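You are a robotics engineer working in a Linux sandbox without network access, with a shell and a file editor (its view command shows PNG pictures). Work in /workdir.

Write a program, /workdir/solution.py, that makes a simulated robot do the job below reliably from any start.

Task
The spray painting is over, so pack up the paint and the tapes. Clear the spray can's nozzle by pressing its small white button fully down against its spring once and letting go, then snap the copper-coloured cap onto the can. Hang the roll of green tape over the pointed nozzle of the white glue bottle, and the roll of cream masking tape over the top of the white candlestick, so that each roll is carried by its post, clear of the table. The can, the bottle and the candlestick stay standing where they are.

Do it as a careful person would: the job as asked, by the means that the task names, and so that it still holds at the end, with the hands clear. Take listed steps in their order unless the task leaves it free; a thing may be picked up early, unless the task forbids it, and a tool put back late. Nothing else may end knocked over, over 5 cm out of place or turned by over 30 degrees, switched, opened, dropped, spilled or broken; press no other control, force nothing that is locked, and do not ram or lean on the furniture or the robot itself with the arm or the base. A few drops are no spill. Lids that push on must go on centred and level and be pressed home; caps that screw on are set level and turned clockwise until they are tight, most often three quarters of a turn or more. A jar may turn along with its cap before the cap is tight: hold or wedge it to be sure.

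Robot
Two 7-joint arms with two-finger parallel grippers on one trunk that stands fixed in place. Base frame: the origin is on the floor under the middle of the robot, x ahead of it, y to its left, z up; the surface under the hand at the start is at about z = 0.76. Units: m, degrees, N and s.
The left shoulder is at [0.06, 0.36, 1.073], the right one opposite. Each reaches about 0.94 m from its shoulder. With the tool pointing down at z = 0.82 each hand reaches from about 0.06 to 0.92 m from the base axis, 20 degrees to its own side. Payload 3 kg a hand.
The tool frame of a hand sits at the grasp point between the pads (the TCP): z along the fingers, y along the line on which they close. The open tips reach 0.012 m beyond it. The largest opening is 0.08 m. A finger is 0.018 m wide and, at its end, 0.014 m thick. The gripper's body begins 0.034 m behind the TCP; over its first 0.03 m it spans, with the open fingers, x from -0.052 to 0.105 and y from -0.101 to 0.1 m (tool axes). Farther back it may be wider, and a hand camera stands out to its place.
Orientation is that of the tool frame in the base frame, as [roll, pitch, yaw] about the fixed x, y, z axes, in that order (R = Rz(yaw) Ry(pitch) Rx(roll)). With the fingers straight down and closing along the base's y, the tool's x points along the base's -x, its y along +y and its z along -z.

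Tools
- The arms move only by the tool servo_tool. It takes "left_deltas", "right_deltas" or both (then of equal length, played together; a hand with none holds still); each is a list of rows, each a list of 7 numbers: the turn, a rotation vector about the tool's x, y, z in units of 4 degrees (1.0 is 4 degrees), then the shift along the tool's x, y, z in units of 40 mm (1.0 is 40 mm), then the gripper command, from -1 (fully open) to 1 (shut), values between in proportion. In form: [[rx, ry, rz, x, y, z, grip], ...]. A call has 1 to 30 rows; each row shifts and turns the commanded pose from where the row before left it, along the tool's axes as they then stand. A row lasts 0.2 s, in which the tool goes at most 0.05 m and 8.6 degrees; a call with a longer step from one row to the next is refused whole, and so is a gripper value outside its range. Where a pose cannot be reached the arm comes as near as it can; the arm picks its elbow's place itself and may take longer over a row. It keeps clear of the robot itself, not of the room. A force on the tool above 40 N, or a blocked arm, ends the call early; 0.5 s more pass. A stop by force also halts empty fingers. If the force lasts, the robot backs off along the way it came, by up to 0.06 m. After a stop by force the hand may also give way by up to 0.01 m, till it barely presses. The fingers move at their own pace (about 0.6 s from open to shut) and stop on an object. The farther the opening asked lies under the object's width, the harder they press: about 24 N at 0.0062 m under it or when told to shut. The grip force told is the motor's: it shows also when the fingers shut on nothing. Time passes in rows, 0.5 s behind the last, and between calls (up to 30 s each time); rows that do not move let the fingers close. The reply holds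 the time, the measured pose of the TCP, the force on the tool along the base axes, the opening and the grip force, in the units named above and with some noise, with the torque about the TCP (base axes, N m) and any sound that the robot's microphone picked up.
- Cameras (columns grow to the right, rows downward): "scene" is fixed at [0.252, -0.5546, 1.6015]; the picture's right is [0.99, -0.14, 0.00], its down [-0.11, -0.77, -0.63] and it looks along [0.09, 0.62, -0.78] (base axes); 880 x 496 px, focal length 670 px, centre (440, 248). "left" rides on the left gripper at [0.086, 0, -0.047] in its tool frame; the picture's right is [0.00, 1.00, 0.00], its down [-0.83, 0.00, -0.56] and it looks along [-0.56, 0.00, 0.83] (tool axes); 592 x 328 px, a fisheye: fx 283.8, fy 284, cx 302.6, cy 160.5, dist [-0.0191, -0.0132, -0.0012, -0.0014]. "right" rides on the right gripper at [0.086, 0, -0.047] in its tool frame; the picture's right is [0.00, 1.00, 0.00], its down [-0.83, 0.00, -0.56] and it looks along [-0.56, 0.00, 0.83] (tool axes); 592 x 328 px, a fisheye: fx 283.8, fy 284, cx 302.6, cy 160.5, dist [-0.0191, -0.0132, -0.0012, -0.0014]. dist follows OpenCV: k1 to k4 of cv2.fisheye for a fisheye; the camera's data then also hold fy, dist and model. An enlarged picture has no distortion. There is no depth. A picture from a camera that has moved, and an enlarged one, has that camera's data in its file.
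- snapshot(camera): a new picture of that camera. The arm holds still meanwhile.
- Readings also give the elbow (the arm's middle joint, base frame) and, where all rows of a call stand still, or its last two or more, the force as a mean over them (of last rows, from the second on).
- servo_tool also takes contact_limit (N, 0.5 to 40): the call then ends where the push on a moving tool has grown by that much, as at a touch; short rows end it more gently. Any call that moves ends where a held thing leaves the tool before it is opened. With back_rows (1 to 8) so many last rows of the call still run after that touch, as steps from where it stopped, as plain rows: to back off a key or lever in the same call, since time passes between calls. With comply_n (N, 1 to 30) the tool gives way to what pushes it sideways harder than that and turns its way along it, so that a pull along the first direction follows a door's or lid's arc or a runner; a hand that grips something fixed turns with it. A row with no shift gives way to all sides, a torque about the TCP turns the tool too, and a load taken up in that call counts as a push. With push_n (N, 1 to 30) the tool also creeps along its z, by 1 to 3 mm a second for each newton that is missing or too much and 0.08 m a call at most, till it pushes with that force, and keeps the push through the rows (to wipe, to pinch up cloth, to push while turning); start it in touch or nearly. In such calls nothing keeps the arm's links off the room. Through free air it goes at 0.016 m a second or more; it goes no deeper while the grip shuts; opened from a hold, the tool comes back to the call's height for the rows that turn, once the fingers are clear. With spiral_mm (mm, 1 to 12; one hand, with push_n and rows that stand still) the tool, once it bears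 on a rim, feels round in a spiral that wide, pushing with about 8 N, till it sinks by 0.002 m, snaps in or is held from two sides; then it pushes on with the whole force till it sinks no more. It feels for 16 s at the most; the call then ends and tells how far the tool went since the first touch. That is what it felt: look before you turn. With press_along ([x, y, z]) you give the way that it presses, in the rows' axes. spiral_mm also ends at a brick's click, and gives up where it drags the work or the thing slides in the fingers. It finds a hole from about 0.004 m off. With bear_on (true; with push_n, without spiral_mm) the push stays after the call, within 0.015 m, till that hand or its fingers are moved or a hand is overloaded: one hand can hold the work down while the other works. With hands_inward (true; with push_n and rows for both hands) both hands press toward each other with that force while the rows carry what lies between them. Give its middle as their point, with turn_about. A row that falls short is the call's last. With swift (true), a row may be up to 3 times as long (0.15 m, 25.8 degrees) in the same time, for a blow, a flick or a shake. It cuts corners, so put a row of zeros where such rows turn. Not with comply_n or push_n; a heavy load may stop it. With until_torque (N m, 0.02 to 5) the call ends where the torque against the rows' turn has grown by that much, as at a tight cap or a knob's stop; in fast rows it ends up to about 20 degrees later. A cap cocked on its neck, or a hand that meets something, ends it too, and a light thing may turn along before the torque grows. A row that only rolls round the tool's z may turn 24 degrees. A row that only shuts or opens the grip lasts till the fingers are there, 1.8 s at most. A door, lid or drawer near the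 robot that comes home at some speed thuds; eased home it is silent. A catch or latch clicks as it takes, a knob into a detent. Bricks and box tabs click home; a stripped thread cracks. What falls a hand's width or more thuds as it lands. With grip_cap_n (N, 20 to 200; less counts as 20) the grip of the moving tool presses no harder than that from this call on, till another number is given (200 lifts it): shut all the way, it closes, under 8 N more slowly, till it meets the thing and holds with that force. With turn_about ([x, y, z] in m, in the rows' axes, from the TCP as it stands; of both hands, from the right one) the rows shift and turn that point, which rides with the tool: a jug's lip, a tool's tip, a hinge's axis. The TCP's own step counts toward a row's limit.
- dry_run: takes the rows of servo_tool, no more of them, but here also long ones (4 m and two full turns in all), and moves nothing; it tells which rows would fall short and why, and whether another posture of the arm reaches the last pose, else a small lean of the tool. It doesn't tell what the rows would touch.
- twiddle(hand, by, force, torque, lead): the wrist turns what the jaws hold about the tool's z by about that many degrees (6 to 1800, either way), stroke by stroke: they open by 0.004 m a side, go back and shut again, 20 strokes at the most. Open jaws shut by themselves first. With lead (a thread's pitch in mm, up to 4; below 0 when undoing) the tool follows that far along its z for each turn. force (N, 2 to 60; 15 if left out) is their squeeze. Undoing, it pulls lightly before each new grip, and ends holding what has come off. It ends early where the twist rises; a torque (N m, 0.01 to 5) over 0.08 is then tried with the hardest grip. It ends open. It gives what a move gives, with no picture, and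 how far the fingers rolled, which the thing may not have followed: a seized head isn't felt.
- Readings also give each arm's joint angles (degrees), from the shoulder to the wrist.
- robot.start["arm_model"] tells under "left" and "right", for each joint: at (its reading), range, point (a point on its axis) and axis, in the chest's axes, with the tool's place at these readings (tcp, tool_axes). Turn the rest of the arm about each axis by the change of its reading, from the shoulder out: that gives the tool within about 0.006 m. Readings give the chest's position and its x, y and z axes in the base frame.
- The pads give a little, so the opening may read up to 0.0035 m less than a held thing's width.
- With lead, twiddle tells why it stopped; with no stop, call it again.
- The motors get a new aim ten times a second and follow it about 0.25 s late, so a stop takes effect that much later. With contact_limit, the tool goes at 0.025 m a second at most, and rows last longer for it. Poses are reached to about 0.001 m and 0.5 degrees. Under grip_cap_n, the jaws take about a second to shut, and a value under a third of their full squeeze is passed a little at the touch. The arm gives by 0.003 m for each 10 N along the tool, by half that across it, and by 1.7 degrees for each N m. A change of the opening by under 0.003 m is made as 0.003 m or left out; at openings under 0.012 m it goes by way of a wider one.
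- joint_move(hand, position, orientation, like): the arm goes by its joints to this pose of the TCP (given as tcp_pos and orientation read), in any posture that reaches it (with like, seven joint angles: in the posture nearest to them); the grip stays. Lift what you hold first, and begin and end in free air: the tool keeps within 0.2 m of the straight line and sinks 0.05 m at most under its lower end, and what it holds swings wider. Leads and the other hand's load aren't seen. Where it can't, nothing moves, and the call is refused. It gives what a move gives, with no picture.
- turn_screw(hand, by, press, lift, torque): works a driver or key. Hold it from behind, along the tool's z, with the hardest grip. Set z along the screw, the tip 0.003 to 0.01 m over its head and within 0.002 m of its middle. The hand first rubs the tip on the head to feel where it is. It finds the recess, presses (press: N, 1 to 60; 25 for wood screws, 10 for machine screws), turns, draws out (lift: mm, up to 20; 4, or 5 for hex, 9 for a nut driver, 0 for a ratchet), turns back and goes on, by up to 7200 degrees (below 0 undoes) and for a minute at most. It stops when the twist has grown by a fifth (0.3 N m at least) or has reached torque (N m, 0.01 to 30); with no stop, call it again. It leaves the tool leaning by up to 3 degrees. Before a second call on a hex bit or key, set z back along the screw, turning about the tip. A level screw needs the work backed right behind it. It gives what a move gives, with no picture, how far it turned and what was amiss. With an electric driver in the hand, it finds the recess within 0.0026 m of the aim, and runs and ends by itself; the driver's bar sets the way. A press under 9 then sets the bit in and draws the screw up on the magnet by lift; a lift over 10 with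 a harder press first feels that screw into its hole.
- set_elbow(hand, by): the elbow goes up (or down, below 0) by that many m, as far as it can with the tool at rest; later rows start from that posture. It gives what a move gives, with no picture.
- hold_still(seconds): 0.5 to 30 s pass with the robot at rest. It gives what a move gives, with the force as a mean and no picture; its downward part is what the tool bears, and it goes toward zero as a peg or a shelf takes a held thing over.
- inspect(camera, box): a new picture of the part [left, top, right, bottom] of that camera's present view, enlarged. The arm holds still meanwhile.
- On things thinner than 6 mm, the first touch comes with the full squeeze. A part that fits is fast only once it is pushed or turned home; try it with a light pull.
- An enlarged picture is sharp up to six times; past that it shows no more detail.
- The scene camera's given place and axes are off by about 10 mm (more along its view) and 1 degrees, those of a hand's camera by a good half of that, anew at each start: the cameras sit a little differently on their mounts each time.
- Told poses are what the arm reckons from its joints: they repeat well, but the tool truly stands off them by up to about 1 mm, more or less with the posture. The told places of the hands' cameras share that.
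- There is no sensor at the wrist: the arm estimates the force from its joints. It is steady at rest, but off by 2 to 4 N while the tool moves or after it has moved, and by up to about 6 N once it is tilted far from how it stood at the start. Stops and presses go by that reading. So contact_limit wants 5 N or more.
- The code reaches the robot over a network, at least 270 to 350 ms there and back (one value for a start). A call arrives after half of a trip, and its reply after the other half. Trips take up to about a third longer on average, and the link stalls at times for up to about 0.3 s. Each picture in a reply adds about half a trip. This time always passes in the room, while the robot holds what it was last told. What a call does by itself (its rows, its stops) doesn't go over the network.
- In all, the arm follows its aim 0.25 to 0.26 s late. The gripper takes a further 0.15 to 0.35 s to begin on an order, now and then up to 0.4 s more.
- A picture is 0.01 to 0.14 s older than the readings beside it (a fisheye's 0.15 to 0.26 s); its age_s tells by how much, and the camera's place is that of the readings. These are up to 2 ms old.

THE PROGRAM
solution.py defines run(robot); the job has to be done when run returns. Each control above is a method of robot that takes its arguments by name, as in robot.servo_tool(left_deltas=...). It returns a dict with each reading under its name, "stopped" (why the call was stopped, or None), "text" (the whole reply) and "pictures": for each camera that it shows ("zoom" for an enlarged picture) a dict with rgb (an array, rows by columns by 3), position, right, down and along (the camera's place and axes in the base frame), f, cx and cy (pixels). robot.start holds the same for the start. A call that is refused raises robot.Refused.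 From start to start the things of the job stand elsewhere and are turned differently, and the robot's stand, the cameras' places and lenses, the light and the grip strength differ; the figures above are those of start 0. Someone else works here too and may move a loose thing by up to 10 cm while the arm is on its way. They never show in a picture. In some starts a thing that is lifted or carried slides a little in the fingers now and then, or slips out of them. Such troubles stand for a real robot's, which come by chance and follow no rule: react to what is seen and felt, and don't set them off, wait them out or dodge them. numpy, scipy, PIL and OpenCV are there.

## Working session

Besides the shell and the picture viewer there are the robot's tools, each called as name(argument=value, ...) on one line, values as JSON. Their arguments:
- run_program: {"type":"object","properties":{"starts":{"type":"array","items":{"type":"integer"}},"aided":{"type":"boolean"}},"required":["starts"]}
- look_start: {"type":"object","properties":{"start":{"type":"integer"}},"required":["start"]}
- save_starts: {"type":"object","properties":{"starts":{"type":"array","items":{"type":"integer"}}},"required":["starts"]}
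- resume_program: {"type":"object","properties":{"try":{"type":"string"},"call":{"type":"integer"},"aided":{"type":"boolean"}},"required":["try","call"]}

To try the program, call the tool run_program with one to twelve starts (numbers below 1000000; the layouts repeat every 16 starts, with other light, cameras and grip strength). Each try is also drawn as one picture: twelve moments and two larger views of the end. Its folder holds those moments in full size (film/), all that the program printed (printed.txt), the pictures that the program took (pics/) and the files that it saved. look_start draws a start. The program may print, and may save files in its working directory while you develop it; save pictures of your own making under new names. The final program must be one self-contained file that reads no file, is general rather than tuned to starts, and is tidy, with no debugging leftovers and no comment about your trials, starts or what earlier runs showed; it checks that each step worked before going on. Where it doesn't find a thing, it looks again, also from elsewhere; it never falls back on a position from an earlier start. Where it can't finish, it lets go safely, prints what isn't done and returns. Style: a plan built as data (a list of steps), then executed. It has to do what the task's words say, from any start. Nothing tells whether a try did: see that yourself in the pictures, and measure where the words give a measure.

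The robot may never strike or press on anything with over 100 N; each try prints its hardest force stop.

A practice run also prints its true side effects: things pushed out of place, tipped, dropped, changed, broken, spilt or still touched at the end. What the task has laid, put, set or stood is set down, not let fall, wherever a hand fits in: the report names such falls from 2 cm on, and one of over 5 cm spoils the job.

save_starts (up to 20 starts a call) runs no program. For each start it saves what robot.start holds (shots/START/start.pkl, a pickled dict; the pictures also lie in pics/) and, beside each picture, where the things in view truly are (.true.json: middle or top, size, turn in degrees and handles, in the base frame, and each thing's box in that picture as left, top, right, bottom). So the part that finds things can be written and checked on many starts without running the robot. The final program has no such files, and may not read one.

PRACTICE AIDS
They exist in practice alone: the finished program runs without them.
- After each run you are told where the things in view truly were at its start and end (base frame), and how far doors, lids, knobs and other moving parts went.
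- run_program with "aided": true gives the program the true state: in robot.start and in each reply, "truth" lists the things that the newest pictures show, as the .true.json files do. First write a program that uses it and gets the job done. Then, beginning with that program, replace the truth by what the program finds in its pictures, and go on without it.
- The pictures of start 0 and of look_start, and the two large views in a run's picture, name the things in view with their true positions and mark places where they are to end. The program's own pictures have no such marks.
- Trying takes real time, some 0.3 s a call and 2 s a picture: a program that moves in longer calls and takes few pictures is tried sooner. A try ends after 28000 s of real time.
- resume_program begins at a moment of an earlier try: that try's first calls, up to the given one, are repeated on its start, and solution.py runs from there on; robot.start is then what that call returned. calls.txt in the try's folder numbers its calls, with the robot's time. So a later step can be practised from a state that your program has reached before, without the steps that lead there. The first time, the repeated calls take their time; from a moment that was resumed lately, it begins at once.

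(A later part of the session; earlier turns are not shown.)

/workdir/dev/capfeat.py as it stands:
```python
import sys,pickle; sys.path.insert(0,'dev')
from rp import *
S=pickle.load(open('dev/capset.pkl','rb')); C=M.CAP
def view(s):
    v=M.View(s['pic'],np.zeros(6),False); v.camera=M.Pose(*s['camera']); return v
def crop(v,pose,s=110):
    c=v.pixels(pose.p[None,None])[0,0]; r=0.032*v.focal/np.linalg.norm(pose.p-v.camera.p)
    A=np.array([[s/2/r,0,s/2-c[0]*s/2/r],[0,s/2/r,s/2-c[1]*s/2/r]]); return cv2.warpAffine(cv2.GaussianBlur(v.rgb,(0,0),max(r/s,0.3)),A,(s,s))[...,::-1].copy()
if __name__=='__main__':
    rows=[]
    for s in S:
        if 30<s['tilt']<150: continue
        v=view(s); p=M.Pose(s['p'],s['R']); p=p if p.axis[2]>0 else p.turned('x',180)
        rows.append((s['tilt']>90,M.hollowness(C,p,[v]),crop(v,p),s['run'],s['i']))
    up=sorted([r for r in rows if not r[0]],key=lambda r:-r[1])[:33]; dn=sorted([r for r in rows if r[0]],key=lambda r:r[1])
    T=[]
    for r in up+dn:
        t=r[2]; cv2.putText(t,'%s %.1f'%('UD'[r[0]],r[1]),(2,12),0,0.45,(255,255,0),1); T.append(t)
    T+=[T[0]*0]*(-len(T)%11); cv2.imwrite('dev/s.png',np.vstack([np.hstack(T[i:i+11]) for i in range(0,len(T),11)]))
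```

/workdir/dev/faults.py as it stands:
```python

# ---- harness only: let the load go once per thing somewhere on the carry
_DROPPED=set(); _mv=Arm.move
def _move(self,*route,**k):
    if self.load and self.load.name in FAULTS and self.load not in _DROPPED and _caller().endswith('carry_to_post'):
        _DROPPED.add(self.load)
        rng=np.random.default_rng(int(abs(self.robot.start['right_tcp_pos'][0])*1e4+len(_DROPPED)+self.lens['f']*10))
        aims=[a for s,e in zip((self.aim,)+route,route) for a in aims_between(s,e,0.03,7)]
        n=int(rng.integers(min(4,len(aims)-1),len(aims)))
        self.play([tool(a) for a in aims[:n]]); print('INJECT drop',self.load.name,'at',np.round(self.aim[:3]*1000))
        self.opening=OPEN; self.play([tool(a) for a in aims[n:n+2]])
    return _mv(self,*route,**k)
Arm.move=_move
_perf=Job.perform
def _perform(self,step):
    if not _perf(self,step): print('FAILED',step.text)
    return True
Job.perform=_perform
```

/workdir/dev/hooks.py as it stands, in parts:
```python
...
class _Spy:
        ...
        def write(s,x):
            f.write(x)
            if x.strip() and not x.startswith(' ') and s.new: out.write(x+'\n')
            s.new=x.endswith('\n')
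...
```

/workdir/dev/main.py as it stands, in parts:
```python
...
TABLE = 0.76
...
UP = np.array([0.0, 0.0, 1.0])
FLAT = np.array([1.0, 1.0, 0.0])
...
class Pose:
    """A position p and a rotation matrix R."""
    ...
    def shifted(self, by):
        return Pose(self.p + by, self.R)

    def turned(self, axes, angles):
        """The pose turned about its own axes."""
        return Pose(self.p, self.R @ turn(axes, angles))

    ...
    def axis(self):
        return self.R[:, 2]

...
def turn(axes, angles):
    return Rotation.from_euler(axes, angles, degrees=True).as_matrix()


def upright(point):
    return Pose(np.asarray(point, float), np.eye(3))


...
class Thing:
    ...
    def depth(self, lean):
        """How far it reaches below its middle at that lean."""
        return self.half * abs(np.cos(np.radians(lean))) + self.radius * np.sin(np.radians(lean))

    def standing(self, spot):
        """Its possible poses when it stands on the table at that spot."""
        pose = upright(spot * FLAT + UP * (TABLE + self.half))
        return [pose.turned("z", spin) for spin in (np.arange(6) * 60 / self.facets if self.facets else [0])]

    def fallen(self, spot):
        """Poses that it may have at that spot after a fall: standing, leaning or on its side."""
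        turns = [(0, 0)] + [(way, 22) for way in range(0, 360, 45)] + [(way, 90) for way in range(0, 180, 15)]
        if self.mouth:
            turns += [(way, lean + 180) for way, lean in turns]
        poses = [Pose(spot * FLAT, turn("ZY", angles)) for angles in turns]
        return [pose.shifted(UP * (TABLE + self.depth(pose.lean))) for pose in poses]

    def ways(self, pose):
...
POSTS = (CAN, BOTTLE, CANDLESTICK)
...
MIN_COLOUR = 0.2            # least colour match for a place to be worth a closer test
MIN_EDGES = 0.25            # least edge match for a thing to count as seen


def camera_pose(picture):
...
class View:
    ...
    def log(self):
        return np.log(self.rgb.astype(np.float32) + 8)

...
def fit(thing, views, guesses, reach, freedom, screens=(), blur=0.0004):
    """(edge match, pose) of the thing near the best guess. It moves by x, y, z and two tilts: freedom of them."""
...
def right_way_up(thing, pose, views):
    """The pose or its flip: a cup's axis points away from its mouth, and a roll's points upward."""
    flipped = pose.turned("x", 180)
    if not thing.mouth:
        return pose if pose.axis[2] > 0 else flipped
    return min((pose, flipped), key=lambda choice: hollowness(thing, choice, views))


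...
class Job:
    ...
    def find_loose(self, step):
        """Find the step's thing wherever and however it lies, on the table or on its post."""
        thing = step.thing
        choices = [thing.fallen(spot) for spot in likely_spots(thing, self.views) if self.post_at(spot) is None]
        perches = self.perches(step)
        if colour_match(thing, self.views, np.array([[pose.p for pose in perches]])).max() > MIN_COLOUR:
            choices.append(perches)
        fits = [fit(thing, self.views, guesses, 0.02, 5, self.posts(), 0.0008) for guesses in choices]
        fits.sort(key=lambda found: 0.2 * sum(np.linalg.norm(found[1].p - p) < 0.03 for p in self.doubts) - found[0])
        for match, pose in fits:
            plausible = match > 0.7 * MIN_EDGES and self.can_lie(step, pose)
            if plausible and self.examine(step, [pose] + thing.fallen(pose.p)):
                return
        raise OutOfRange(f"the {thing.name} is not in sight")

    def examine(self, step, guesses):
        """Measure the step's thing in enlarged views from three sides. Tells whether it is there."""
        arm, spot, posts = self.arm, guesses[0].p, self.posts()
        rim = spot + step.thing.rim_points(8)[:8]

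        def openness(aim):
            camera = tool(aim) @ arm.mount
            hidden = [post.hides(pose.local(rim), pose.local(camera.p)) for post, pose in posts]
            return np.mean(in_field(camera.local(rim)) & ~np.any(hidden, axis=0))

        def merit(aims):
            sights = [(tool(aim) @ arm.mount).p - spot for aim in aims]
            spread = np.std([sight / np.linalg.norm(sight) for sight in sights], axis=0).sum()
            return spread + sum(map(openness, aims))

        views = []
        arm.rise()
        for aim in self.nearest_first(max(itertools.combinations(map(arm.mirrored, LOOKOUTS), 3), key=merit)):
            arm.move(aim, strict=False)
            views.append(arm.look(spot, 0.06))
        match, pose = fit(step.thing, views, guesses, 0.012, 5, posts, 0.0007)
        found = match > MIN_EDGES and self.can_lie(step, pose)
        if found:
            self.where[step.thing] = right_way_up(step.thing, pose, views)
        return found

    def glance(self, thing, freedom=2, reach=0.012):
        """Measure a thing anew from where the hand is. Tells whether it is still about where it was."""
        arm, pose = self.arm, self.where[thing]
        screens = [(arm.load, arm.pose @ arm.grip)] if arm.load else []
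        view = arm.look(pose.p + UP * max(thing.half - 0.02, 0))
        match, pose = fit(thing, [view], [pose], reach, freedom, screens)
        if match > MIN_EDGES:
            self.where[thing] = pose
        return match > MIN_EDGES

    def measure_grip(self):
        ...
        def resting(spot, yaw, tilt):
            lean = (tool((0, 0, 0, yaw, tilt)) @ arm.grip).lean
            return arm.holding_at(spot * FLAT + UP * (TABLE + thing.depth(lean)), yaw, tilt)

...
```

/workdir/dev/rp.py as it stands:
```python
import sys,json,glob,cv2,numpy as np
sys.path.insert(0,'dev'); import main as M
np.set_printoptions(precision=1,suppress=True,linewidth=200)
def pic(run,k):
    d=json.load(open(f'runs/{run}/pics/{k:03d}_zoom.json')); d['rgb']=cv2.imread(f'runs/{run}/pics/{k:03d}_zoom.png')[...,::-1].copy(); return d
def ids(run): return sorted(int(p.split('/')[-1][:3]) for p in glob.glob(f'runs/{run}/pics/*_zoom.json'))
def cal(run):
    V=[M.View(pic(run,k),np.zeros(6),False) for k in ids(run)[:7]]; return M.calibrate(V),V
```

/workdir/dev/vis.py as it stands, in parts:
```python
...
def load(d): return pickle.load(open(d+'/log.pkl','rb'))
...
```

```bash
cd /workdir; grep -H -A2 "pick/glance copper cap: 0\.[012]" runs/0{09,10,11,13}*/dbg.txt | cut -c6-175 | grep -v "^$" | head -40; python3 - <<'E'
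import sys,glob,pickle; sys.path.insert(0,'/workdir/dev')
from capfeat import *
# edge match of a cap that is NOT there: fit in glance pictures at places beside the true one
vals=[]
for f in sorted(glob.glob('runs/01[013]*/log.pkl')):
    for e in pickle.load(open(f,'rb')):
        if 'pick/glance' in e['tag'] and 'camera' in e:
            n,p,R,m=e['fits'][0]; v=view(e)
            for th in M.LOOSE:
                if th.name==n: continue
                q=M.upright(p*M.FLAT+M.UP*(M.TABLE+th.half))
                if n=='copper cap' or th is M.CAP: vals.append((round(M.fit(th,[v],[q],0.012,2)[0],2),th.name[:3],n[:3]))
vals.sort(reverse=True); print(len(vals),vals[:14],np.median([v[0] for v in vals]))
E
```

```text
010_start20/dbg.txt:  131 #23 pick/glance copper cap: 0.23 at [ 399.6 -104.2  776.7] lean 176  (0.1s)
010_start20/dbg.txt-snap the cap onto the can: the copper cap is no longer where it was seen
010_start20/dbg.txt-   133.0 r let_go/set_opening [0.4012, -0.1051, 0.8481] F [0.1, 0.1, 0.2] w 0.0794 0.0 
010_start20/dbg.txt:  185 #34 pick/glance copper cap: 0.22 at [ 402.8 -106.5  776.3] lean 175  (0.1s)
010_start20/dbg.txt-snap the cap onto the can: the copper cap is no longer where it was seen
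010_start20/dbg.txt-   187.1 r let_go/set_opening [0.4011, -0.1043, 0.847] F [1.9, 0.0, -1.5] w 0.0794 0.0 
010_start20/dbg.txt:  238 #45 pick/glance copper cap: 0.24 at [ 399.8 -108.   777.5] lean 175  (0.1s)
010_start20/dbg.txt-snap the cap onto the can: the copper cap is no longer where it was seen
010_start20/dbg.txt-   240.5 r let_go/set_opening [0.4021, -0.1056, 0.849] F [2.4, -0.6, -2.4] w 0.0794 0.1 
010_start20/dbg.txt:  296 #57 pick/glance copper cap: 0.29 at [ 404.1 -105.8  776.2] lean 175  (0.1s)
010_start20/dbg.txt-   298.3 r pick/set_opening [0.401, -0.1005, 0.7825] F [-1.3, 0.2, -0.2] w 0.0408 41.8 
010_start20/dbg.txt-snap the cap onto the can: the copper cap has to be taken anew
010_start22/dbg.txt:  191 #35 pick/glance copper cap: 0.26 at [561.6   5.8 778.5] lean 172 err [-2.4  2.8 -1.5] tilt 180 (0.1s)
010_start22/dbg.txt-   195.8 r pick/lower [0.5646, 0.0065, 0.7841] F [0.8, 1.1, -0.1] w 0.0679 0.1 
010_start22/dbg.txt-  196 #36 pick/glance copper cap: 0.39 at [565.1   4.3 777.1] lean 172 err [ 1.1  1.3 -2.9] tilt 180 (0.1s)
010_start22/dbg.txt:  258 #47 pick/glance copper cap: 0.29 at [563.1   8.1 777.8] lean 173 err [-1.9  2.1 -2.2] tilt 180 (0.1s)
010_start22/dbg.txt-   263.0 r pick/lower [0.5658, 0.0093, 0.7841] F [0.1, 1.1, -0.6] w 0.0679 0.1 
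010_start22/dbg.txt-  263 #48 pick/glance copper cap: 0.41 at [566.4   6.8 777. ] lean 173 err [ 1.4  0.8 -3. ] tilt 180 (0.1s)
010_start22/dbg.txt:  389 #71 pick/glance copper cap: 0.29 at [346.3  41.8 777. ] lean 177  (0.1s)
010_start22/dbg.txt-   393.4 r pick/lower [0.3491, 0.046, 0.7832] F [0.4, 0.9, 0.7] w 0.0679 0.0 
010_start22/dbg.txt-  393 #72 pick/glance copper cap: 0.47 at [349.5  42.5 772.2] lean 177  (0.1s)
011_start20/dbg.txt:  178 #32 pick/glance copper cap: 0.09 at [287. 418. 776.] lean 96  (0.1s)
011_start20/dbg.txt-snap the cap onto the can: the copper cap is no longer where it was seen
011_start20/dbg.txt-   180.3 l attempt/set_opening [0.2894, 0.4098, 0.8459] F [-0.8, 0.8, 0.8] w 0.0799 0.0 
013_start27/dbg.txt:  348 #47 pick/glance copper cap: 0.27 at [ 442.2 -247.5  774.6] lean 176 err [ 0.2 -0.5 -2.4] tilt 180 (0.1s)
013_start27/dbg.txt-   353.0 r pick/lower [0.4427, -0.2492, 0.7802] F [0.4, -1.5, 2.6] w 0.068 0.1 
013_start27/dbg.txt-  353 #48 pick/glance copper cap: 0.36 at [ 442.4 -247.5  773.6] lean 176 err [ 0.4 -0.5 -3.4] tilt 180 (0.1s)
225 [(np.float64(0.59), 'cop', 'mas'), (np.float64(0.48), 'cop', 'mas'), (np.float64(0.48), 'cop', 'gre'), (np.float64(0.47), 'cop', 'mas'), (np.float64(0.47), 'cop', 'mas'), (np.float64(0.45), 'cop', 'mas'), (np.float64(0.43), 'cop', 'mas'), (np.float64(0.43), 'cop', 'mas'), (np.float64(0.43), 'cop', 'gre'), (np.float64(0.43), 'cop', 'gre'), (np.float64(0.42), 'cop', 'mas'), (np.float64(0.42), 'cop', 'gre'), (np.float64(0.42), 'cop', 'gre'), (np.float64(0.41), 'cop', 'mas')] 0.11
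```

```bash
cd /workdir; python3 - <<'E'
p='/workdir/dev/main.py'; s=open(p).read()
def rep(a,b):
    global s
    assert s.count(a)==1,(s.count(a),a)
    s=s.replace(a,b)
rep('''        poses = [Pose(spot * FLAT, turn("ZY", angles)) for angles in turns]
        return [pose.shifted(UP * (TABLE + self.depth(pose.lean))) for pose in poses]
''','''        return [self.resting(spot, way, lean) for way, lean in turns]

    def settled(self, pose):
        """The pose made to stand or lie flat on the table, if it nearly does."""
        lean = 90 * round(pose.lean / 90)
        flat = self.resting(pose.p, np.degrees(np.arctan2(pose.axis[1], pose.axis[0])), lean)
        return flat if abs(pose.lean - lean) < 10 and abs(pose.p[2] - flat.p[2]) < 0.004 else pose
''')
rep('''    def standing(self, spot):
        """Its possible poses when it stands on the table at that spot."""
        pose = upright(spot * FLAT + UP * (TABLE + self.half))
        return [pose.turned("z", spin) for spin in (np.arange(6) * 60 / self.facets if self.facets else [0])]
''','''    def resting(self, spot, way, lean):
        """Its pose on the table at that spot when it leans that way."""
        return Pose(spot * FLAT + UP * (TABLE + self.depth(lean)), turn("ZY", (way, lean)))

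    def standing(self, spot):
        """Its possible poses when it stands on the table at that spot."""
        return [self.resting(spot, spin, 0) for spin in (np.arange(6) * 60 / self.facets if self.facets else [0])]
''')
rep('''        return self.half * abs(np.cos(np.radians(lean))) + self.radius * np.sin(np.radians(lean))
''','''        return self.half * abs(np.cos(np.radians(lean))) + self.radius * abs(np.sin(np.radians(lean)))
''')
rep('''            self.where[step.thing] = right_way_up(step.thing, pose, views)
''','''            self.where[step.thing] = step.thing.settled(right_way_up(step.thing, pose, views))
''')
rep('''MIN_EDGES = 0.25            # least edge match for a thing to count as seen
''','''MIN_EDGES = 0.25            # least edge match for a thing to count as seen
FAINT_EDGES = 0.17          # least edge match that hints at a thing, or confirms one that has just been seen
''')
rep('''plausible = match > 0.7 * MIN_EDGES and''','''plausible = match > FAINT_EDGES and''')
rep('''        if match > MIN_EDGES:
            self.where[thing] = pose
        return match > MIN_EDGES
''','''        found = match > (MIN_EDGES if thing in POSTS else FAINT_EDGES)
        if found:
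            self.where[thing] = pose
        return found
''')
open(p,'w').write(s)
E
python3 - <<'E'
import sys,glob,pickle; sys.path.insert(0,'/workdir/dev')
from capfeat import *
for f in sorted(glob.glob('runs/01[013]*/log.pkl')):
    L=pickle.load(open(f,'rb'))
    for i,e in enumerate(L):
        if 'pick/glance' in e['tag'] and 'camera' in e and 'examine' in L[i-1]['tag'] and e['fits'][0][0]=='copper cap':
            n,p,R,m=e['fits'][0]; ex=L[i-1]['fits'][0]; q=M.Pose(ex[1],R)
            if q.lean<20 and m>0.45: continue
            s=C.settled(q); m2,p2=M.fit(C,[view(e)],[s],0.012,2)
            t=[t for t in e['truth']+L[i+1]['truth'] if t['name']=='spray can cap']
            err=lambda p:(p[:2]-np.array(t[0]['centre'][:2]))*1000 if t else ''
            print(f[5:16],i,'lean %.0f'%q.lean,'%.2f'%m,err(p),'-> lean %.0f'%s.lean,'%.2f'%m2,err(p2.p))
E
```

```text
010_start17 23 lean 173 0.53 [0.5 1.3] -> lean 180 0.46 [0.6 1. ]
010_start17 35 lean 87 0.40 [0.8 1.9] -> lean 90 0.40 [0.5 1.2]
010_start20 11 lean 1 0.43 [-1.9 -0.4] -> lean 0 0.37 [-2.3  0.4]
010_start20 23 lean 176 0.23  -> lean 180 0.35 
010_start20 34 lean 175 0.22  -> lean 180 0.34 
010_start20 45 lean 175 0.24  -> lean 180 0.34 
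010_start20 56 lean 175 0.35  -> lean 180 0.39 
010_start20 68 lean 88 0.40 [-0.7  1.1] -> lean 90 0.24 [2.6 0.3]
010_start22 11 lean 1 0.40 [-1.2  1.2] -> lean 0 0.40 [-0.9  1.3]
010_start22 23 lean 174 0.36 [-0.3  1.6] -> lean 180 0.40 [0.7 1.4]
010_start22 35 lean 172 0.26 [-2.4  2.8] -> lean 180 0.43 [0.4 1.6]
010_start22 47 lean 173 0.29 [-1.9  2.1] -> lean 180 0.41 [0.4 1.4]
010_start22 59 lean 177 0.41 [-1.  1.] -> lean 180 0.39 [0.4 2.6]
010_start22 71 lean 177 0.29  -> lean 180 0.52 
011_start20 32 lean 96 0.09  -> lean 96 0.09 
011_start20 43 lean 92 0.56 [ 1.2 -0.7] -> lean 92 0.56 [ 1.2 -0.7]
011_start22 22 lean 90 0.41 [-0.7 -0.5] -> lean 90 0.37 [-0.8 -0.7]
011_start22 34 lean 89 0.53 [-0.3  1.1] -> lean 90 0.42 [-0.3  0.1]
011_start22 46 lean 1 0.39 [-1.2  1.7] -> lean 0 0.38 [-1.8  1.7]
011_start25 10 lean 1 0.36 [-0.2 -1. ] -> lean 0 0.39 [-0.2 -1.3]
013_start25 11 lean 1 0.44 [ 0.1 -1.5] -> lean 0 0.38 [-0.7 -1.6]
013_start27 23 lean 179 0.47 [-1.   1.5] -> lean 180 0.47 [-1.   1.6]
013_start27 35 lean 2 0.44 [-1.1  0.7] -> lean 0 0.42 [-1.   1.2]
013_start27 47 lean 176 0.27 [ 0.2 -0.5] -> lean 180 0.34 [0.8 1. ]
```

```bash
cd /workdir; cp dev/main.py dev/main_v5.py; (cat dev/main.py dev/hooks.py; echo "FAULTS=('copper cap','green tape','masking tape')"; cat dev/faults.py) > solution.py; python3 -m py_compile solution.py
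```

```text
(no output)
```

run_program(starts=[48,49,51,55,57,59,62,63], aided=true)

```text
start 48: the program ran to its end; ended at 690 s after 339 calls; force stops 0; side effects: insulating tape tipped; masking tape was dropped, not set down; insulating tape was dropped, not set down; spray can/cap was dropped, not set down; picture: runs/016_start48/film.png
truly, at the start (base frame, m): spray button middle [0.442, -0.065, 0.934], slid to -0.0 (shut 0.0, open 0.003); copper spray can middle [0.442, -0.065, 0.842], turned -153.0 degrees; insulating tape middle [0.238, -0.181, 0.769], turned -76.0 degrees; glue bottle middle [0.48, -0.273, 0.847], turned -68.0 degrees; masking tape middle [0.355, 0.218, 0.772], turned 37.0 degrees; white candlestick middle [0.487, 0.112, 0.813], turned 58.0 degrees; glue stick middle [0.616, 0.185, 0.764], turned -85.0 degrees; glue stick middle [0.621, 0.152, 0.764], turned -95.0 degrees; gem middle [0.632, 0.243, 0.767], turned -83.0 degrees; glue stick middle [0.62, 0.129, 0.764], turned -94.0 degrees; gem middle [0.676, 0.244, 0.767], turned -85.0 degrees; glue stick middle [0.618, 0.107, 0.764], turned -91.0 degrees; glass candlestick middle [0.8, 0.18, 0.813], turned -90.0 degrees; glue stick middle [0.617, 0.086, 0.764], turned -88.0 degrees; gem middle [0.633, 0.29, 0.767], turned -126.0 degrees; gem middle [0.681, 0.288, 0.767], turned -125.0 degrees
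truly, at the end (base frame, m): spray button middle [0.44, -0.064, 0.934], slid to -0.0 (shut 0.0, open 0.003); copper spray can middle [0.44, -0.064, 0.842], turned -153.0 degrees; insulating tape middle [0.48, -0.273, 0.89], turned -8.0 degrees; glue bottle middle [0.48, -0.273, 0.847], turned -68.0 degrees; masking tape middle [0.487, 0.111, 0.798], turned 14.0 degrees; white candlestick middle [0.487, 0.112, 0.813], turned 58.0 degrees; cake stand middle [0.564, 0.671, 0.875], turned -90.0 degrees; sponge middle [0.57, -0.41, 0.776]; bead trim middle [0.496, 0.553, 0.772]; spray can cap middle [0.44, -0.064, 0.935], turned 128.0 degrees; gem middle [0.629, 0.336, 0.767], turned -168.0 degrees
truly, parts that move: spray button slides from 0 (shut) to 3 (open) mm: -0 at the start, -0 to 3 on the way, -0 at the end
INJECT drop
snap the cap onto the can: the copper cap is no longer in the fingers
snap the cap onto the can: the copper cap is not in sight
snap the cap onto the can: the copper cap has to be taken anew
INJECT drop
hang the green tape on the glue bottle: the green tape is no longer in the fingers
INJECT drop
hang the masking tape on the candlestick: the masking tape is no longer in the fingers
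All done.

start 49: the program ran to its end; ended at 595 s after 300 calls; force stops 0; side effects: masking tape was dropped, not set down; insulating tape was dropped, not set down; spray can/cap was dropped, not set down; picture: runs/016_start49/film.png
truly, at the start (base frame, m): spray button middle [0.484, -0.032, 0.934], slid to -0.0 (shut 0.0, open 0.003); copper spray can middle [0.484, -0.032, 0.842], turned 114.0 degrees; insulating tape middle [0.381, -0.085, 0.769], turned -73.0 degrees; glue bottle middle [0.579, -0.164, 0.847], turned -168.0 degrees; masking tape middle [0.304, 0.147, 0.772], turned 19.0 degrees; white candlestick middle [0.52, 0.1, 0.813], turned -90.0 degrees; glue stick middle [0.666, 0.185, 0.764], turned -85.0 degrees; glue stick middle [0.671, 0.152, 0.764], turned -95.0 degrees; gem middle [0.682, 0.243, 0.767], turned -83.0 degrees; glue stick middle [0.67, 0.13, 0.764], turned -93.0 degrees; glue stick middle [0.667, 0.107, 0.764], turned -91.0 degrees; glue stick middle [0.667, 0.086, 0.764], turned -88.0 degrees; gem middle [0.683, 0.29, 0.767], turned -126.0 degrees; gem middle [0.726, 0.244, 0.767], turned -85.0 degrees; gem tray middle [0.705, 0.29, 0.766], turned -90.0 degrees; gem middle [0.731, 0.289, 0.767], turned -125.0 degrees
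truly, at the end (base frame, m): spray button middle [0.485, -0.032, 0.934], slid to -0.0 (shut 0.0, open 0.003); copper spray can middle [0.485, -0.032, 0.842], turned 114.0 degrees; insulating tape middle [0.579, -0.165, 0.89], turned -30.0 degrees; glue bottle middle [0.579, -0.164, 0.847], turned -168.0 degrees; masking tape middle [0.52, 0.1, 0.798], turned 33.0 degrees; white candlestick middle [0.52, 0.1, 0.813], turned -90.0 degrees; cake stand middle [0.614, 0.671, 0.875], turned -90.0 degrees; bead trim middle [0.546, 0.554, 0.772]; sponge middle [0.62, -0.41, 0.776]
truly, parts that move: spray button slides from 0 (shut) to 3 (open) mm: -0 at the start, -0 to 3 on the way, -0 at the end
INJECT drop
snap the cap onto the can: the copper cap is no longer in the fingers
snap the cap onto the can: the copper cap has to be taken anew
INJECT drop
hang the green tape on the glue bottle: the green tape is no longer in the fingers
INJECT drop
hang the masking tape on the candlestick: the masking tape is no longer in the fingers
All done.

start 51: the program ran to its end; ended at 925 s after 470 calls; force stops 0; side effects: masking tape tipped; spray can/cap is still touched; insulating tape was dropped, not set down; spray can/cap was dropped, not set down; picture: runs/016_start51/film.png
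truly, at the start (base frame, m): spray button middle [0.409, 0.042, 0.934], slid to -0.0 (shut 0.0, open 0.003); copper spray can middle [0.409, 0.042, 0.842], turned 162.0 degrees; insulating tape middle [0.311, -0.094, 0.769], turned -149.0 degrees; glue bottle middle [0.547, -0.183, 0.847], turned 16.0 degrees; masking tape middle [0.377, 0.292, 0.772], turned 135.0 degrees; white candlestick middle [0.47, 0.15, 0.813], turned -90.0 degrees; round mirror middle [0.56, 0.02, 0.761], turned -90.0 degrees; teaspoon middle [0.72, -0.16, 0.767], turned -10.0 degrees; lid middle [0.86, -0.17, 0.839], turned -90.0 degrees
truly, at the end (base frame, m): spray button middle [0.409, 0.042, 0.934], slid to -0.0 (shut 0.0, open 0.003); copper spray can middle [0.409, 0.042, 0.842], turned 162.0 degrees; insulating tape middle [0.547, -0.183, 0.89], turned 177.0 degrees; glue bottle middle [0.547, -0.183, 0.847], turned 16.0 degrees; masking tape middle [0.471, 0.149, 0.798], turned -69.0 degrees; white candlestick middle [0.471, 0.149, 0.813], turned -90.0 degrees; sponge middle [0.57, -0.36, 0.776]; cake stand middle [0.564, 0.721, 0.875], turned -90.0 degrees; bead trim middle [0.496, 0.603, 0.772]; gem middle [0.629, 0.386, 0.767], turned -168.0 degrees; gem middle [0.633, 0.34, 0.767], turned -126.0 degrees
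truly, parts that move: spray button slides from 0 (shut) to 3 (open) mm: -0 at the start, -0 to 3 on the way, -0 at the end
INJECT drop
snap the cap onto the can: the copper cap is no longer in the fingers
snap the cap onto the can: the copper cap is not in sight
snap the cap onto the can: the copper cap is not in sight
snap the cap onto the can: the copper cap is not in sight
snap the cap onto the can: the copper cap is no longer where it was seen
snap the cap onto the can: the copper cap is no longer where it was seen
snap the cap onto the can: the copper cap is no longer where it was seen
snap the cap onto the can: the copper cap is not in sight
snap the cap onto the can: the copper cap is not in sight
snap the cap onto the can: the copper cap is not between the fingers
FAILED
INJECT drop
hang the green tape on the glue bottle: the green tape is no longer in the fingers
hang the green tape on the glue bottle: the green tape is no longer where it was seen
INJECT drop
hang the masking tape on the candlestick: the masking tape is no longer in the fingers
All done.

start 55: the program ran to its end; ended at 718 s after 344 calls; force stops 0; side effects: masking tape was dropped, not set down; spray can/cap was dropped, not set down; insulating tape was dropped, not set down; picture: runs/016_start55/film.png
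truly, at the start (base frame, m): spray button middle [0.46, -0.159, 0.934], slid to -0.0 (shut 0.0, open 0.003); copper spray can middle [0.46, -0.159, 0.842], turned 129.0 degrees; insulating tape middle [0.28, -0.215, 0.769], turned 81.0 degrees; glue bottle middle [0.528, -0.339, 0.847], turned -87.0 degrees; masking tape middle [0.282, 0.085, 0.772], turned -86.0 degrees; white candlestick middle [0.537, 0.062, 0.813], turned -65.0 degrees; glue stick middle [0.671, 0.102, 0.764], turned -95.0 degrees; glue stick middle [0.67, 0.079, 0.764], turned -94.0 degrees; glue stick middle [0.666, 0.135, 0.764], turned -85.0 degrees; glue stick middle [0.667, 0.057, 0.764], turned -91.0 degrees; glue stick middle [0.667, 0.036, 0.764], turned -88.0 degrees; gem middle [0.682, 0.193, 0.767], turned -83.0 degrees; gem middle [0.726, 0.194, 0.767], turned -85.0 degrees; glass candlestick middle [0.85, 0.13, 0.813], turned -90.0 degrees; gem middle [0.683, 0.24, 0.767], turned -126.0 degrees; gem middle [0.731, 0.238, 0.767], turned -125.0 degrees
truly, at the end (base frame, m): spray button middle [0.457, -0.159, 0.934], slid to -0.0 (shut 0.0, open 0.003); copper spray can middle [0.457, -0.159, 0.842], turned 129.0 degrees; insulating tape middle [0.528, -0.339, 0.89], turned 121.0 degrees; glue bottle middle [0.528, -0.339, 0.847], turned -87.0 degrees; masking tape middle [0.537, 0.061, 0.798], turned -89.0 degrees; white candlestick middle [0.537, 0.061, 0.813], turned -65.0 degrees; spray can cap middle [0.457, -0.159, 0.935], turned 0.0 degrees; cake stand middle [0.614, 0.621, 0.875], turned -90.0 degrees; bead trim middle [0.546, 0.503, 0.772]; sponge middle [0.62, -0.46, 0.776]
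truly, parts that move: spray button slides from 0 (shut) to 3 (open) mm: -0 at the start, -0 to 3 on the way, -0 at the end
INJECT drop
snap the cap onto the can: the copper cap is no longer in the fingers
snap the cap onto the can: the copper cap has to be taken anew
snap the cap onto the can: the copper cap has to be taken anew
INJECT drop
hang the green tape on the glue bottle: the green tape is no longer in the fingers
INJECT drop
hang the masking tape on the candlestick: the masking tape is no longer in the fingers
All done.

start 57: the program ran to its end; ended at 619 s after 307 calls; force stops 0; side effects: masking tape was dropped, not set down; insulating tape was dropped, not set down; picture: runs/016_start57/film.png
truly, at the start (base frame, m): spray button middle [0.439, 0.017, 0.934], slid to -0.0 (shut 0.0, open 0.003); copper spray can middle [0.439, 0.017, 0.842], turned 113.0 degrees; insulating tape middle [0.346, -0.075, 0.769], turned -100.0 degrees; glue bottle middle [0.565, -0.12, 0.847], turned -89.0 degrees; masking tape middle [0.307, 0.289, 0.772], turned 77.0 degrees; white candlestick middle [0.536, 0.162, 0.813], turned -89.0 degrees; gem middle [0.683, 0.34, 0.767], turned -126.0 degrees; gem middle [0.679, 0.386, 0.767], turned -168.0 degrees; gem middle [0.682, 0.293, 0.767], turned -83.0 degrees; gem tray middle [0.705, 0.34, 0.766], turned -90.0 degrees; glue stick middle [0.666, 0.235, 0.764], turned -85.0 degrees; gem middle [0.731, 0.338, 0.767], turned -125.0 degrees; gem middle [0.726, 0.294, 0.767], turned -85.0 degrees; gem middle [0.727, 0.386, 0.767], turned -168.0 degrees; glue stick middle [0.671, 0.202, 0.764], turned -95.0 degrees; glue stick middle [0.67, 0.179, 0.764], turned -94.0 degrees
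truly, at the end (base frame, m): spray button middle [0.439, 0.018, 0.934], slid to -0.0 (shut 0.0, open 0.003); copper spray can middle [0.439, 0.018, 0.842], turned 113.0 degrees; insulating tape middle [0.565, -0.119, 0.89], turned -119.0 degrees; glue bottle middle [0.565, -0.12, 0.847], turned -89.0 degrees; masking tape middle [0.537, 0.162, 0.798], turned 86.0 degrees; white candlestick middle [0.537, 0.162, 0.813], turned -89.0 degrees; cake stand middle [0.614, 0.721, 0.875], turned -90.0 degrees; sponge middle [0.62, -0.36, 0.776]; bead trim middle [0.546, 0.603, 0.772]
truly, parts that move: spray button slides from 0 (shut) to 3 (open) mm: -0 at the start, -0 to 3 on the way, -0 at the end
snap the cap onto the can: the copper cap is no longer in the fingers
snap the cap onto the can: the copper cap has to be taken anew
INJECT drop
hang the green tape on the glue bottle: the green tape is no longer in the fingers
INJECT drop
hang the masking tape on the candlestick: the masking tape is no longer in the fingers
All done.

start 59: the program ran to its end; ended at 661 s after 308 calls; force stops 0; side effects: spray can/cap was dropped, not set down; masking tape was dropped, not set down; insulating tape was dropped, not set down; picture: runs/016_start59/film.png
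truly, at the start (base frame, m): spray button middle [0.38, -0.001, 0.934], slid to -0.0 (shut 0.0, open 0.003); copper spray can middle [0.38, -0.001, 0.842], turned -122.0 degrees; insulating tape middle [0.339, -0.115, 0.769], turned -143.0 degrees; glue bottle middle [0.523, -0.17, 0.847], turned 10.0 degrees; masking tape middle [0.323, 0.26, 0.772], turned 159.0 degrees; white candlestick middle [0.494, 0.122, 0.813], turned -75.0 degrees; lid middle [0.86, -0.22, 0.839], turned -90.0 degrees; gem middle [0.632, 0.243, 0.767], turned -83.0 degrees; gem middle [0.676, 0.244, 0.767], turned -85.0 degrees; teaspoon middle [0.72, -0.21, 0.767], turned -10.0 degrees; glue stick middle [0.616, 0.185, 0.764], turned -85.0 degrees; gem middle [0.633, 0.29, 0.767], turned -126.0 degrees; gem middle [0.681, 0.288, 0.767], turned -125.0 degrees; glue stick middle [0.621, 0.152, 0.764], turned -95.0 degrees; gem tray middle [0.655, 0.29, 0.766], turned -90.0 degrees; glue stick middle [0.62, 0.129, 0.764], turned -94.0 degrees
truly, at the end (base frame, m): copper spray can middle [0.38, -0.001, 0.842], turned -121.0 degrees; insulating tape middle [0.523, -0.17, 0.89], turned -90.0 degrees; glue bottle middle [0.523, -0.17, 0.847], turned 10.0 degrees; masking tape middle [0.494, 0.122, 0.798], turned 165.0 degrees; white candlestick middle [0.494, 0.122, 0.813], turned -75.0 degrees; cake stand middle [0.564, 0.671, 0.875], turned -90.0 degrees; sponge middle [0.57, -0.41, 0.776]; bead trim middle [0.496, 0.553, 0.772]; gem middle [0.629, 0.336, 0.767], turned -168.0 degrees
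truly, parts that move: spray button slides from 0 (shut) to 3 (open) mm: -0 at the start, -0 to 3 on the way, -0 at the end
INJECT drop
snap the cap onto the can: the copper cap is no longer in the fingers
snap the cap onto the can: the copper cap has to be taken anew
INJECT drop
hang the green tape on the glue bottle: the green tape is no longer in the fingers
INJECT drop
hang the masking tape on the candlestick: the masking tape is no longer in the fingers
All done.

start 62: the program ran to its end; ended at 506 s after 255 calls; force stops 0; side effects: masking tape was dropped, not set down; insulating tape was dropped, not set down; picture: runs/016_start62/film.png
truly, at the start (base frame, m): spray button middle [0.413, -0.117, 0.934], slid to -0.0 (shut 0.0, open 0.003); copper spray can middle [0.413, -0.117, 0.842], turned -90.0 degrees; insulating tape middle [0.344, -0.295, 0.769], turned -116.0 degrees; glue bottle middle [0.524, -0.294, 0.847], turned -58.0 degrees; masking tape middle [0.307, 0.162, 0.772], turned -89.0 degrees; white candlestick middle [0.52, 0.1, 0.813], turned -90.0 degrees
truly, at the end (base frame, m): spray button middle [0.413, -0.117, 0.934], slid to -0.0 (shut 0.0, open 0.003); copper spray can middle [0.413, -0.117, 0.842], turned -90.0 degrees; insulating tape middle [0.524, -0.293, 0.89], turned 179.0 degrees; glue bottle middle [0.524, -0.294, 0.847], turned -58.0 degrees; masking tape middle [0.52, 0.1, 0.798], turned -66.0 degrees; white candlestick middle [0.52, 0.1, 0.813], turned -90.0 degrees; spray can cap middle [0.413, -0.117, 0.935], turned -78.0 degrees; cake stand middle [0.614, 0.671, 0.875], turned -90.0 degrees; bead trim middle [0.546, 0.554, 0.772]; sponge middle [0.622, -0.41, 0.776]
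truly, parts that move: spray button slides from 0 (shut) to 3 (open) mm: -0 at the start, -0 to 3 on the way, -0 at the end
snap the cap onto the can: the copper cap is no longer in the fingers
INJECT drop
hang the green tape on the glue bottle: the green tape is no longer in the fingers
INJECT drop
hang the masking tape on the candlestick: the masking tape is no longer in the fingers
All done.

start 63: the program ran to its end; ended at 606 s after 304 calls; force stops 0; side effects: spray can/cap was dropped, not set down; masking tape was dropped, not set down; picture: runs/016_start63/film.png
truly, at the start (base frame, m): spray button middle [0.459, 0.002, 0.934], slid to -0.0 (shut 0.0, open 0.003); copper spray can middle [0.459, 0.002, 0.842], turned -136.0 degrees; insulating tape middle [0.388, -0.192, 0.769], turned 148.0 degrees; glue bottle middle [0.545, -0.168, 0.847], turned 58.0 degrees; masking tape middle [0.376, 0.268, 0.772], turned -132.0 degrees; white candlestick middle [0.535, 0.194, 0.813], turned 179.0 degrees; sponge middle [0.62, -0.31, 0.776]; spray can cap middle [0.35, 0.09, 0.777], turned -90.0 degrees; glue stick middle [0.668, 0.207, 0.764], turned -91.0 degrees; glue stick middle [0.67, 0.229, 0.764], turned -94.0 degrees; glue stick middle [0.667, 0.186, 0.764], turned -88.0 degrees; glue stick middle [0.671, 0.252, 0.764], turned -95.0 degrees; glue stick middle [0.666, 0.285, 0.764], turned -85.0 degrees; round mirror middle [0.61, 0.07, 0.761], turned -90.0 degrees; glaze pot middle [0.78, -0.25, 0.778], turned -90.0 degrees; gem middle [0.682, 0.343, 0.767], turned -83.0 degrees
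truly, at the end (base frame, m): spray button middle [0.458, 0.002, 0.934], slid to -0.0 (shut 0.0, open 0.003); copper spray can middle [0.458, 0.002, 0.842], turned -134.0 degrees; insulating tape middle [0.545, -0.168, 0.89], turned -180.0 degrees; glue bottle middle [0.545, -0.168, 0.847], turned 58.0 degrees; masking tape middle [0.535, 0.194, 0.798], turned -89.0 degrees; white candlestick middle [0.535, 0.194, 0.813], turned 179.0 degrees; sponge middle [0.62, -0.31, 0.776]
truly, parts that move: spray button slides from 0 (shut) to 3 (open) mm: -0 at the start, -0 to 3 on the way, -0 at the end
INJECT drop
snap the cap onto the can: the copper cap is no longer in the fingers
hang the green tape on the glue bottle: the green tape is no longer where it was seen
hang the green tape on the glue bottle: the green tape is no longer in the fingers
hang the masking tape on the candlestick: the masking tape is not in sight
INJECT drop
hang the masking tape on the candlestick: the masking tape is no longer in the fingers
All done.
```

```bash
cd /workdir; cp dev/main.py solution.py; grep -n "copper\|INJECT\|route\|hollow" runs/016_start51/dbg.txt | sed -n 9,75p | cut -c1-170; python3 - <<'E'
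import pickle
L=pickle.load(open('/workdir/runs/016_start51/log.pkl','rb'))
print([(i,t['centre'],t['tilt']) for i,e in enumerate(L) for t in e['truth'] if t['name']=='spray can cap'][3:][:12])
E
```

```text
25:  98 #11 pick/glance copper cap: 0.42 at [298.9  38.5 777. ] lean 0 err [-1.1 -1.5  0. ] tilt 0 (0.1s)
27:  103 #12 pick/glance copper cap: 0.32 at [298.9  39.5 777.3] lean 0 err [-1.1 -0.5  0.3] tilt 0 (0.1s)
29:  route deliver/carry_to_post right yaw 0 tilt -8 z 0.984 cost 0.00+0.00 at [399.  41.] q [ 38.  23.  13. 142. -57.  10.  76.] (0.0s)
30:INJECT drop copper cap at [349.  39. 984.]
32:snap the cap onto the can: the copper cap is no longer in the fingers
38:  135 #19 find_post/survey copper cap: 0.08 at [193.3 212.7 777. ] lean 0  (0.1s)
41:  135 #19 put_on/find_loose copper cap: 0.27 at [187.5 231.8 774.4] lean 86  (1.9s)
42:  135 #19 put_on/find_loose copper cap: 0.15 at [ 538.3 -216.   776.6] lean 86  (2.8s)
43:  157 #22 find_loose/examine copper cap: 0.27 at [185.4 234.7 772.4] lean 88  (1.0s)
44:snap the cap onto the can: the copper cap is not in sight
51:  182 #29 find_post/survey copper cap: 0.15 at [184.3 229.7 777. ] lean 0  (0.1s)
54:  182 #29 put_on/find_loose copper cap: 0.27 at [188.6 233.5 775.4] lean 87  (1.5s)
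55:  200 #32 find_loose/examine copper cap: 0.24 at [188.9 232.7 775.9] lean 89  (1.3s)
56:snap the cap onto the can: the copper cap is not in sight
62:  224 #39 find_post/survey copper cap: 0.12 at [197.2 247.3 777. ] lean 0  (0.1s)
65:  224 #39 put_on/find_loose copper cap: 0.30 at [181.6 247.1 767.4] lean 77  (1.5s)
66:  224 #39 put_on/find_loose copper cap: 0.17 at [ 538.3 -215.7  772.5] lean 84  (2.3s)
67:snap the cap onto the can: the copper cap is not in sight
73:  261 #46 find_post/survey copper cap: 0.17 at [183.8 229.8 777. ] lean 0  (0.1s)
76:  261 #46 put_on/find_loose copper cap: 0.28 at [192.2 233.1 780.4] lean 88  (1.6s)
77:  278 #49 find_loose/examine copper cap: 0.25 at [190.8 232.5 778.8] lean 89  (1.5s)
78:   hollow -0.59 axis [ 0. -1.  0.]
79:   hollow 0.00 axis [-0.  1. -0.]
81:  route put_on/pick left yaw -89 tilt 56 z 1.020 cost 2.09+0.21 at [191. 228.] q [-13. -19.   1. 124.   1.  91.   3.] (0.2s)
83:  289 #50 pick/glance copper cap: 0.14 at [192.1 227.8 780.8] lean 90 err [14.1 -5.2 26.8] tilt 118 (0.1s)
84:snap the cap onto the can: the copper cap is no longer where it was seen
90:  318 #57 find_post/survey copper cap: 0.16 at [183.4 236.7 777. ] lean 0  (0.1s)
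93:  318 #57 put_on/find_loose copper cap: 0.27 at [187.8 234.9 774.3] lean 94  (1.8s)
94:  334 #60 find_loose/examine copper cap: 0.25 at [189.7 233.1 776.3] lean 91  (1.4s)
95:   hollow 0.00 axis [-0.  1. -0.]
96:   hollow -0.59 axis [ 0. -1.  0.]
98:  route put_on/pick left yaw -88 tilt 56 z 1.020 cost 2.09+0.22 at [190. 228.] q [-14. -19.   2. 124.   1.  91.   2.] (0.2s)
100:  346 #61 pick/glance copper cap: 0.16 at [178.7 239.  776.3] lean 89 err [ 0.7  6.  22.3] tilt 118 (0.1s)
101:snap the cap onto the can: the copper cap is no longer where it was seen
107:  374 #68 find_post/survey copper cap: 0.16 at [183.8 236.5 777. ] lean 0  (0.0s)
110:  374 #68 put_on/find_loose copper cap: 0.28 at [190.2 232.5 777.8] lean 88  (1.7s)
111:  391 #71 find_loose/examine copper cap: 0.27 at [189.9 232.8 776.8] lean 88  (1.6s)
112:   hollow -0.60 axis [ 0. -1.  0.]
113:   hollow 0.00 axis [-0.  1. -0.]
115:  route put_on/pick left yaw -89 tilt 56 z 1.020 cost 2.09+0.22 at [190. 228.] q [-14. -19.   2. 124.   1.  90.   3.] (0.3s)
117:  405 #72 pick/glance copper cap: 0.14 at [192.2 227.8 780.8] lean 90 err [14.2 -5.2 26.8] tilt 118 (0.1s)
118:snap the cap onto the can: the copper cap is no longer where it was seen
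124:  434 #79 find_post/survey copper cap: 0.15 at [183.7 237.  777. ] lean 0  (0.0s)
127:  434 #79 put_on/find_loose copper cap: 0.28 at [189.  233.1 775.8] lean 88  (1.8s)
128:  451 #82 find_loose/examine copper cap: 0.24 at [190.1 232.6 777.8] lean 89  (1.4s)
129:snap the cap onto the can: the copper cap is not in sight
135:  476 #89 find_post/survey copper cap: 0.13 at [181.7 234.1 777. ] lean 0  (0.1s)
138:  476 #89 put_on/find_loose copper cap: 0.32 at [181.2 247.4 766.3] lean 76  (1.4s)
139:  476 #89 put_on/find_loose copper cap: 0.16 at [ 537.3 -215.6  772.7] lean 85  (2.1s)
140:snap the cap onto the can: the copper cap is not in sight
146:  511 #96 find_post/survey copper cap: 0.16 at [183.5 238.7 777. ] lean 0  (0.1s)
149:  511 #96 put_on/find_loose copper cap: 0.28 at [188.8 233.3 775.8] lean 88  (1.5s)
150:  526 #99 find_loose/examine copper cap: 0.25 at [191.9 236.8 781.1] lean 90  (1.4s)
151:   hollow -0.79 axis [ 0. -1.  0.]
152:   hollow 0.00 axis [-0.  1. -0.]
154:  route put_on/pick left yaw -88 tilt 56 z 1.020 cost 2.09+0.25 at [192. 232.] q [-12. -19.  -0. 124.   1.  90.   3.] (0.2s)
156:  537 #100 pick/glance copper cap: 0.18 at [191.5 244.3 780.8] lean 90 err [13.5 11.3 26.8] tilt 118 (0.1s)
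158:  542 #101 pick/glance copper cap: 0.13 at [190.3 249.8 781.7] lean 90 err [12.3 16.8 27.7] tilt 118 (0.1s)
159:snap the cap onto the can: the copper cap is not between the fingers
166:  568 #108 find_post/survey copper cap: 0.14 at [182.  235.8 777. ] lean 0  (0.1s)
173:  route put_on/pick right yaw -45 tilt 45 z 1.020 cost 0.06+0.00 at [313. -98.] q [  3. -20. -13. 124.  -3.  91.   6.] (0.2s)
179:  route deliver/carry_to_post right yaw -75 tilt 45 z 0.973 cost 0.00+0.00 at [ 558. -228.] q [ 20.  20.  11. 148.  63.  46.  18.] (0.0s)
180:INJECT drop green tape at [313. -98. 917.]
188:  637 #120 find_post/survey copper cap: 0.11 at [204.2 246.1 777. ] lean 0  (0.1s)
195:  route put_on/pick right yaw -60 tilt 45 z 1.020 cost 0.03+0.01 at [314. -98.] q [  3. -20. -13. 124.  -3.  90.   7.] (0.2s)
204:  699 #131 find_post/survey copper cap: 0.12 at [183.5 235.5 777. ] lean 0  (0.1s)
211:  route put_on/pick right yaw -45 tilt 45 z 1.020 cost 0.06+0.00 at [271. -63.] q [  3. -20. -13. 124.  -3.  90.   7.] (0.2s)
[(9, [0.3, 0.04, 0.777], 0), (11, [0.3, 0.04, 0.777], 0), (12, [0.3, 0.04, 0.777], 0), (50, [0.178, 0.233, 0.754], 118), (61, [0.178, 0.233, 0.754], 118), (72, [0.178, 0.233, 0.754], 118), (100, [0.178, 0.233, 0.754], 118), (101, [0.178, 0.233, 0.754], 118), (112, [0.178, 0.233, 0.754], 118), (113, [0.178, 0.233, 0.754], 118), (124, [0.178, 0.233, 0.754], 118), (135, [0.178, 0.233, 0.754], 118)]
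```

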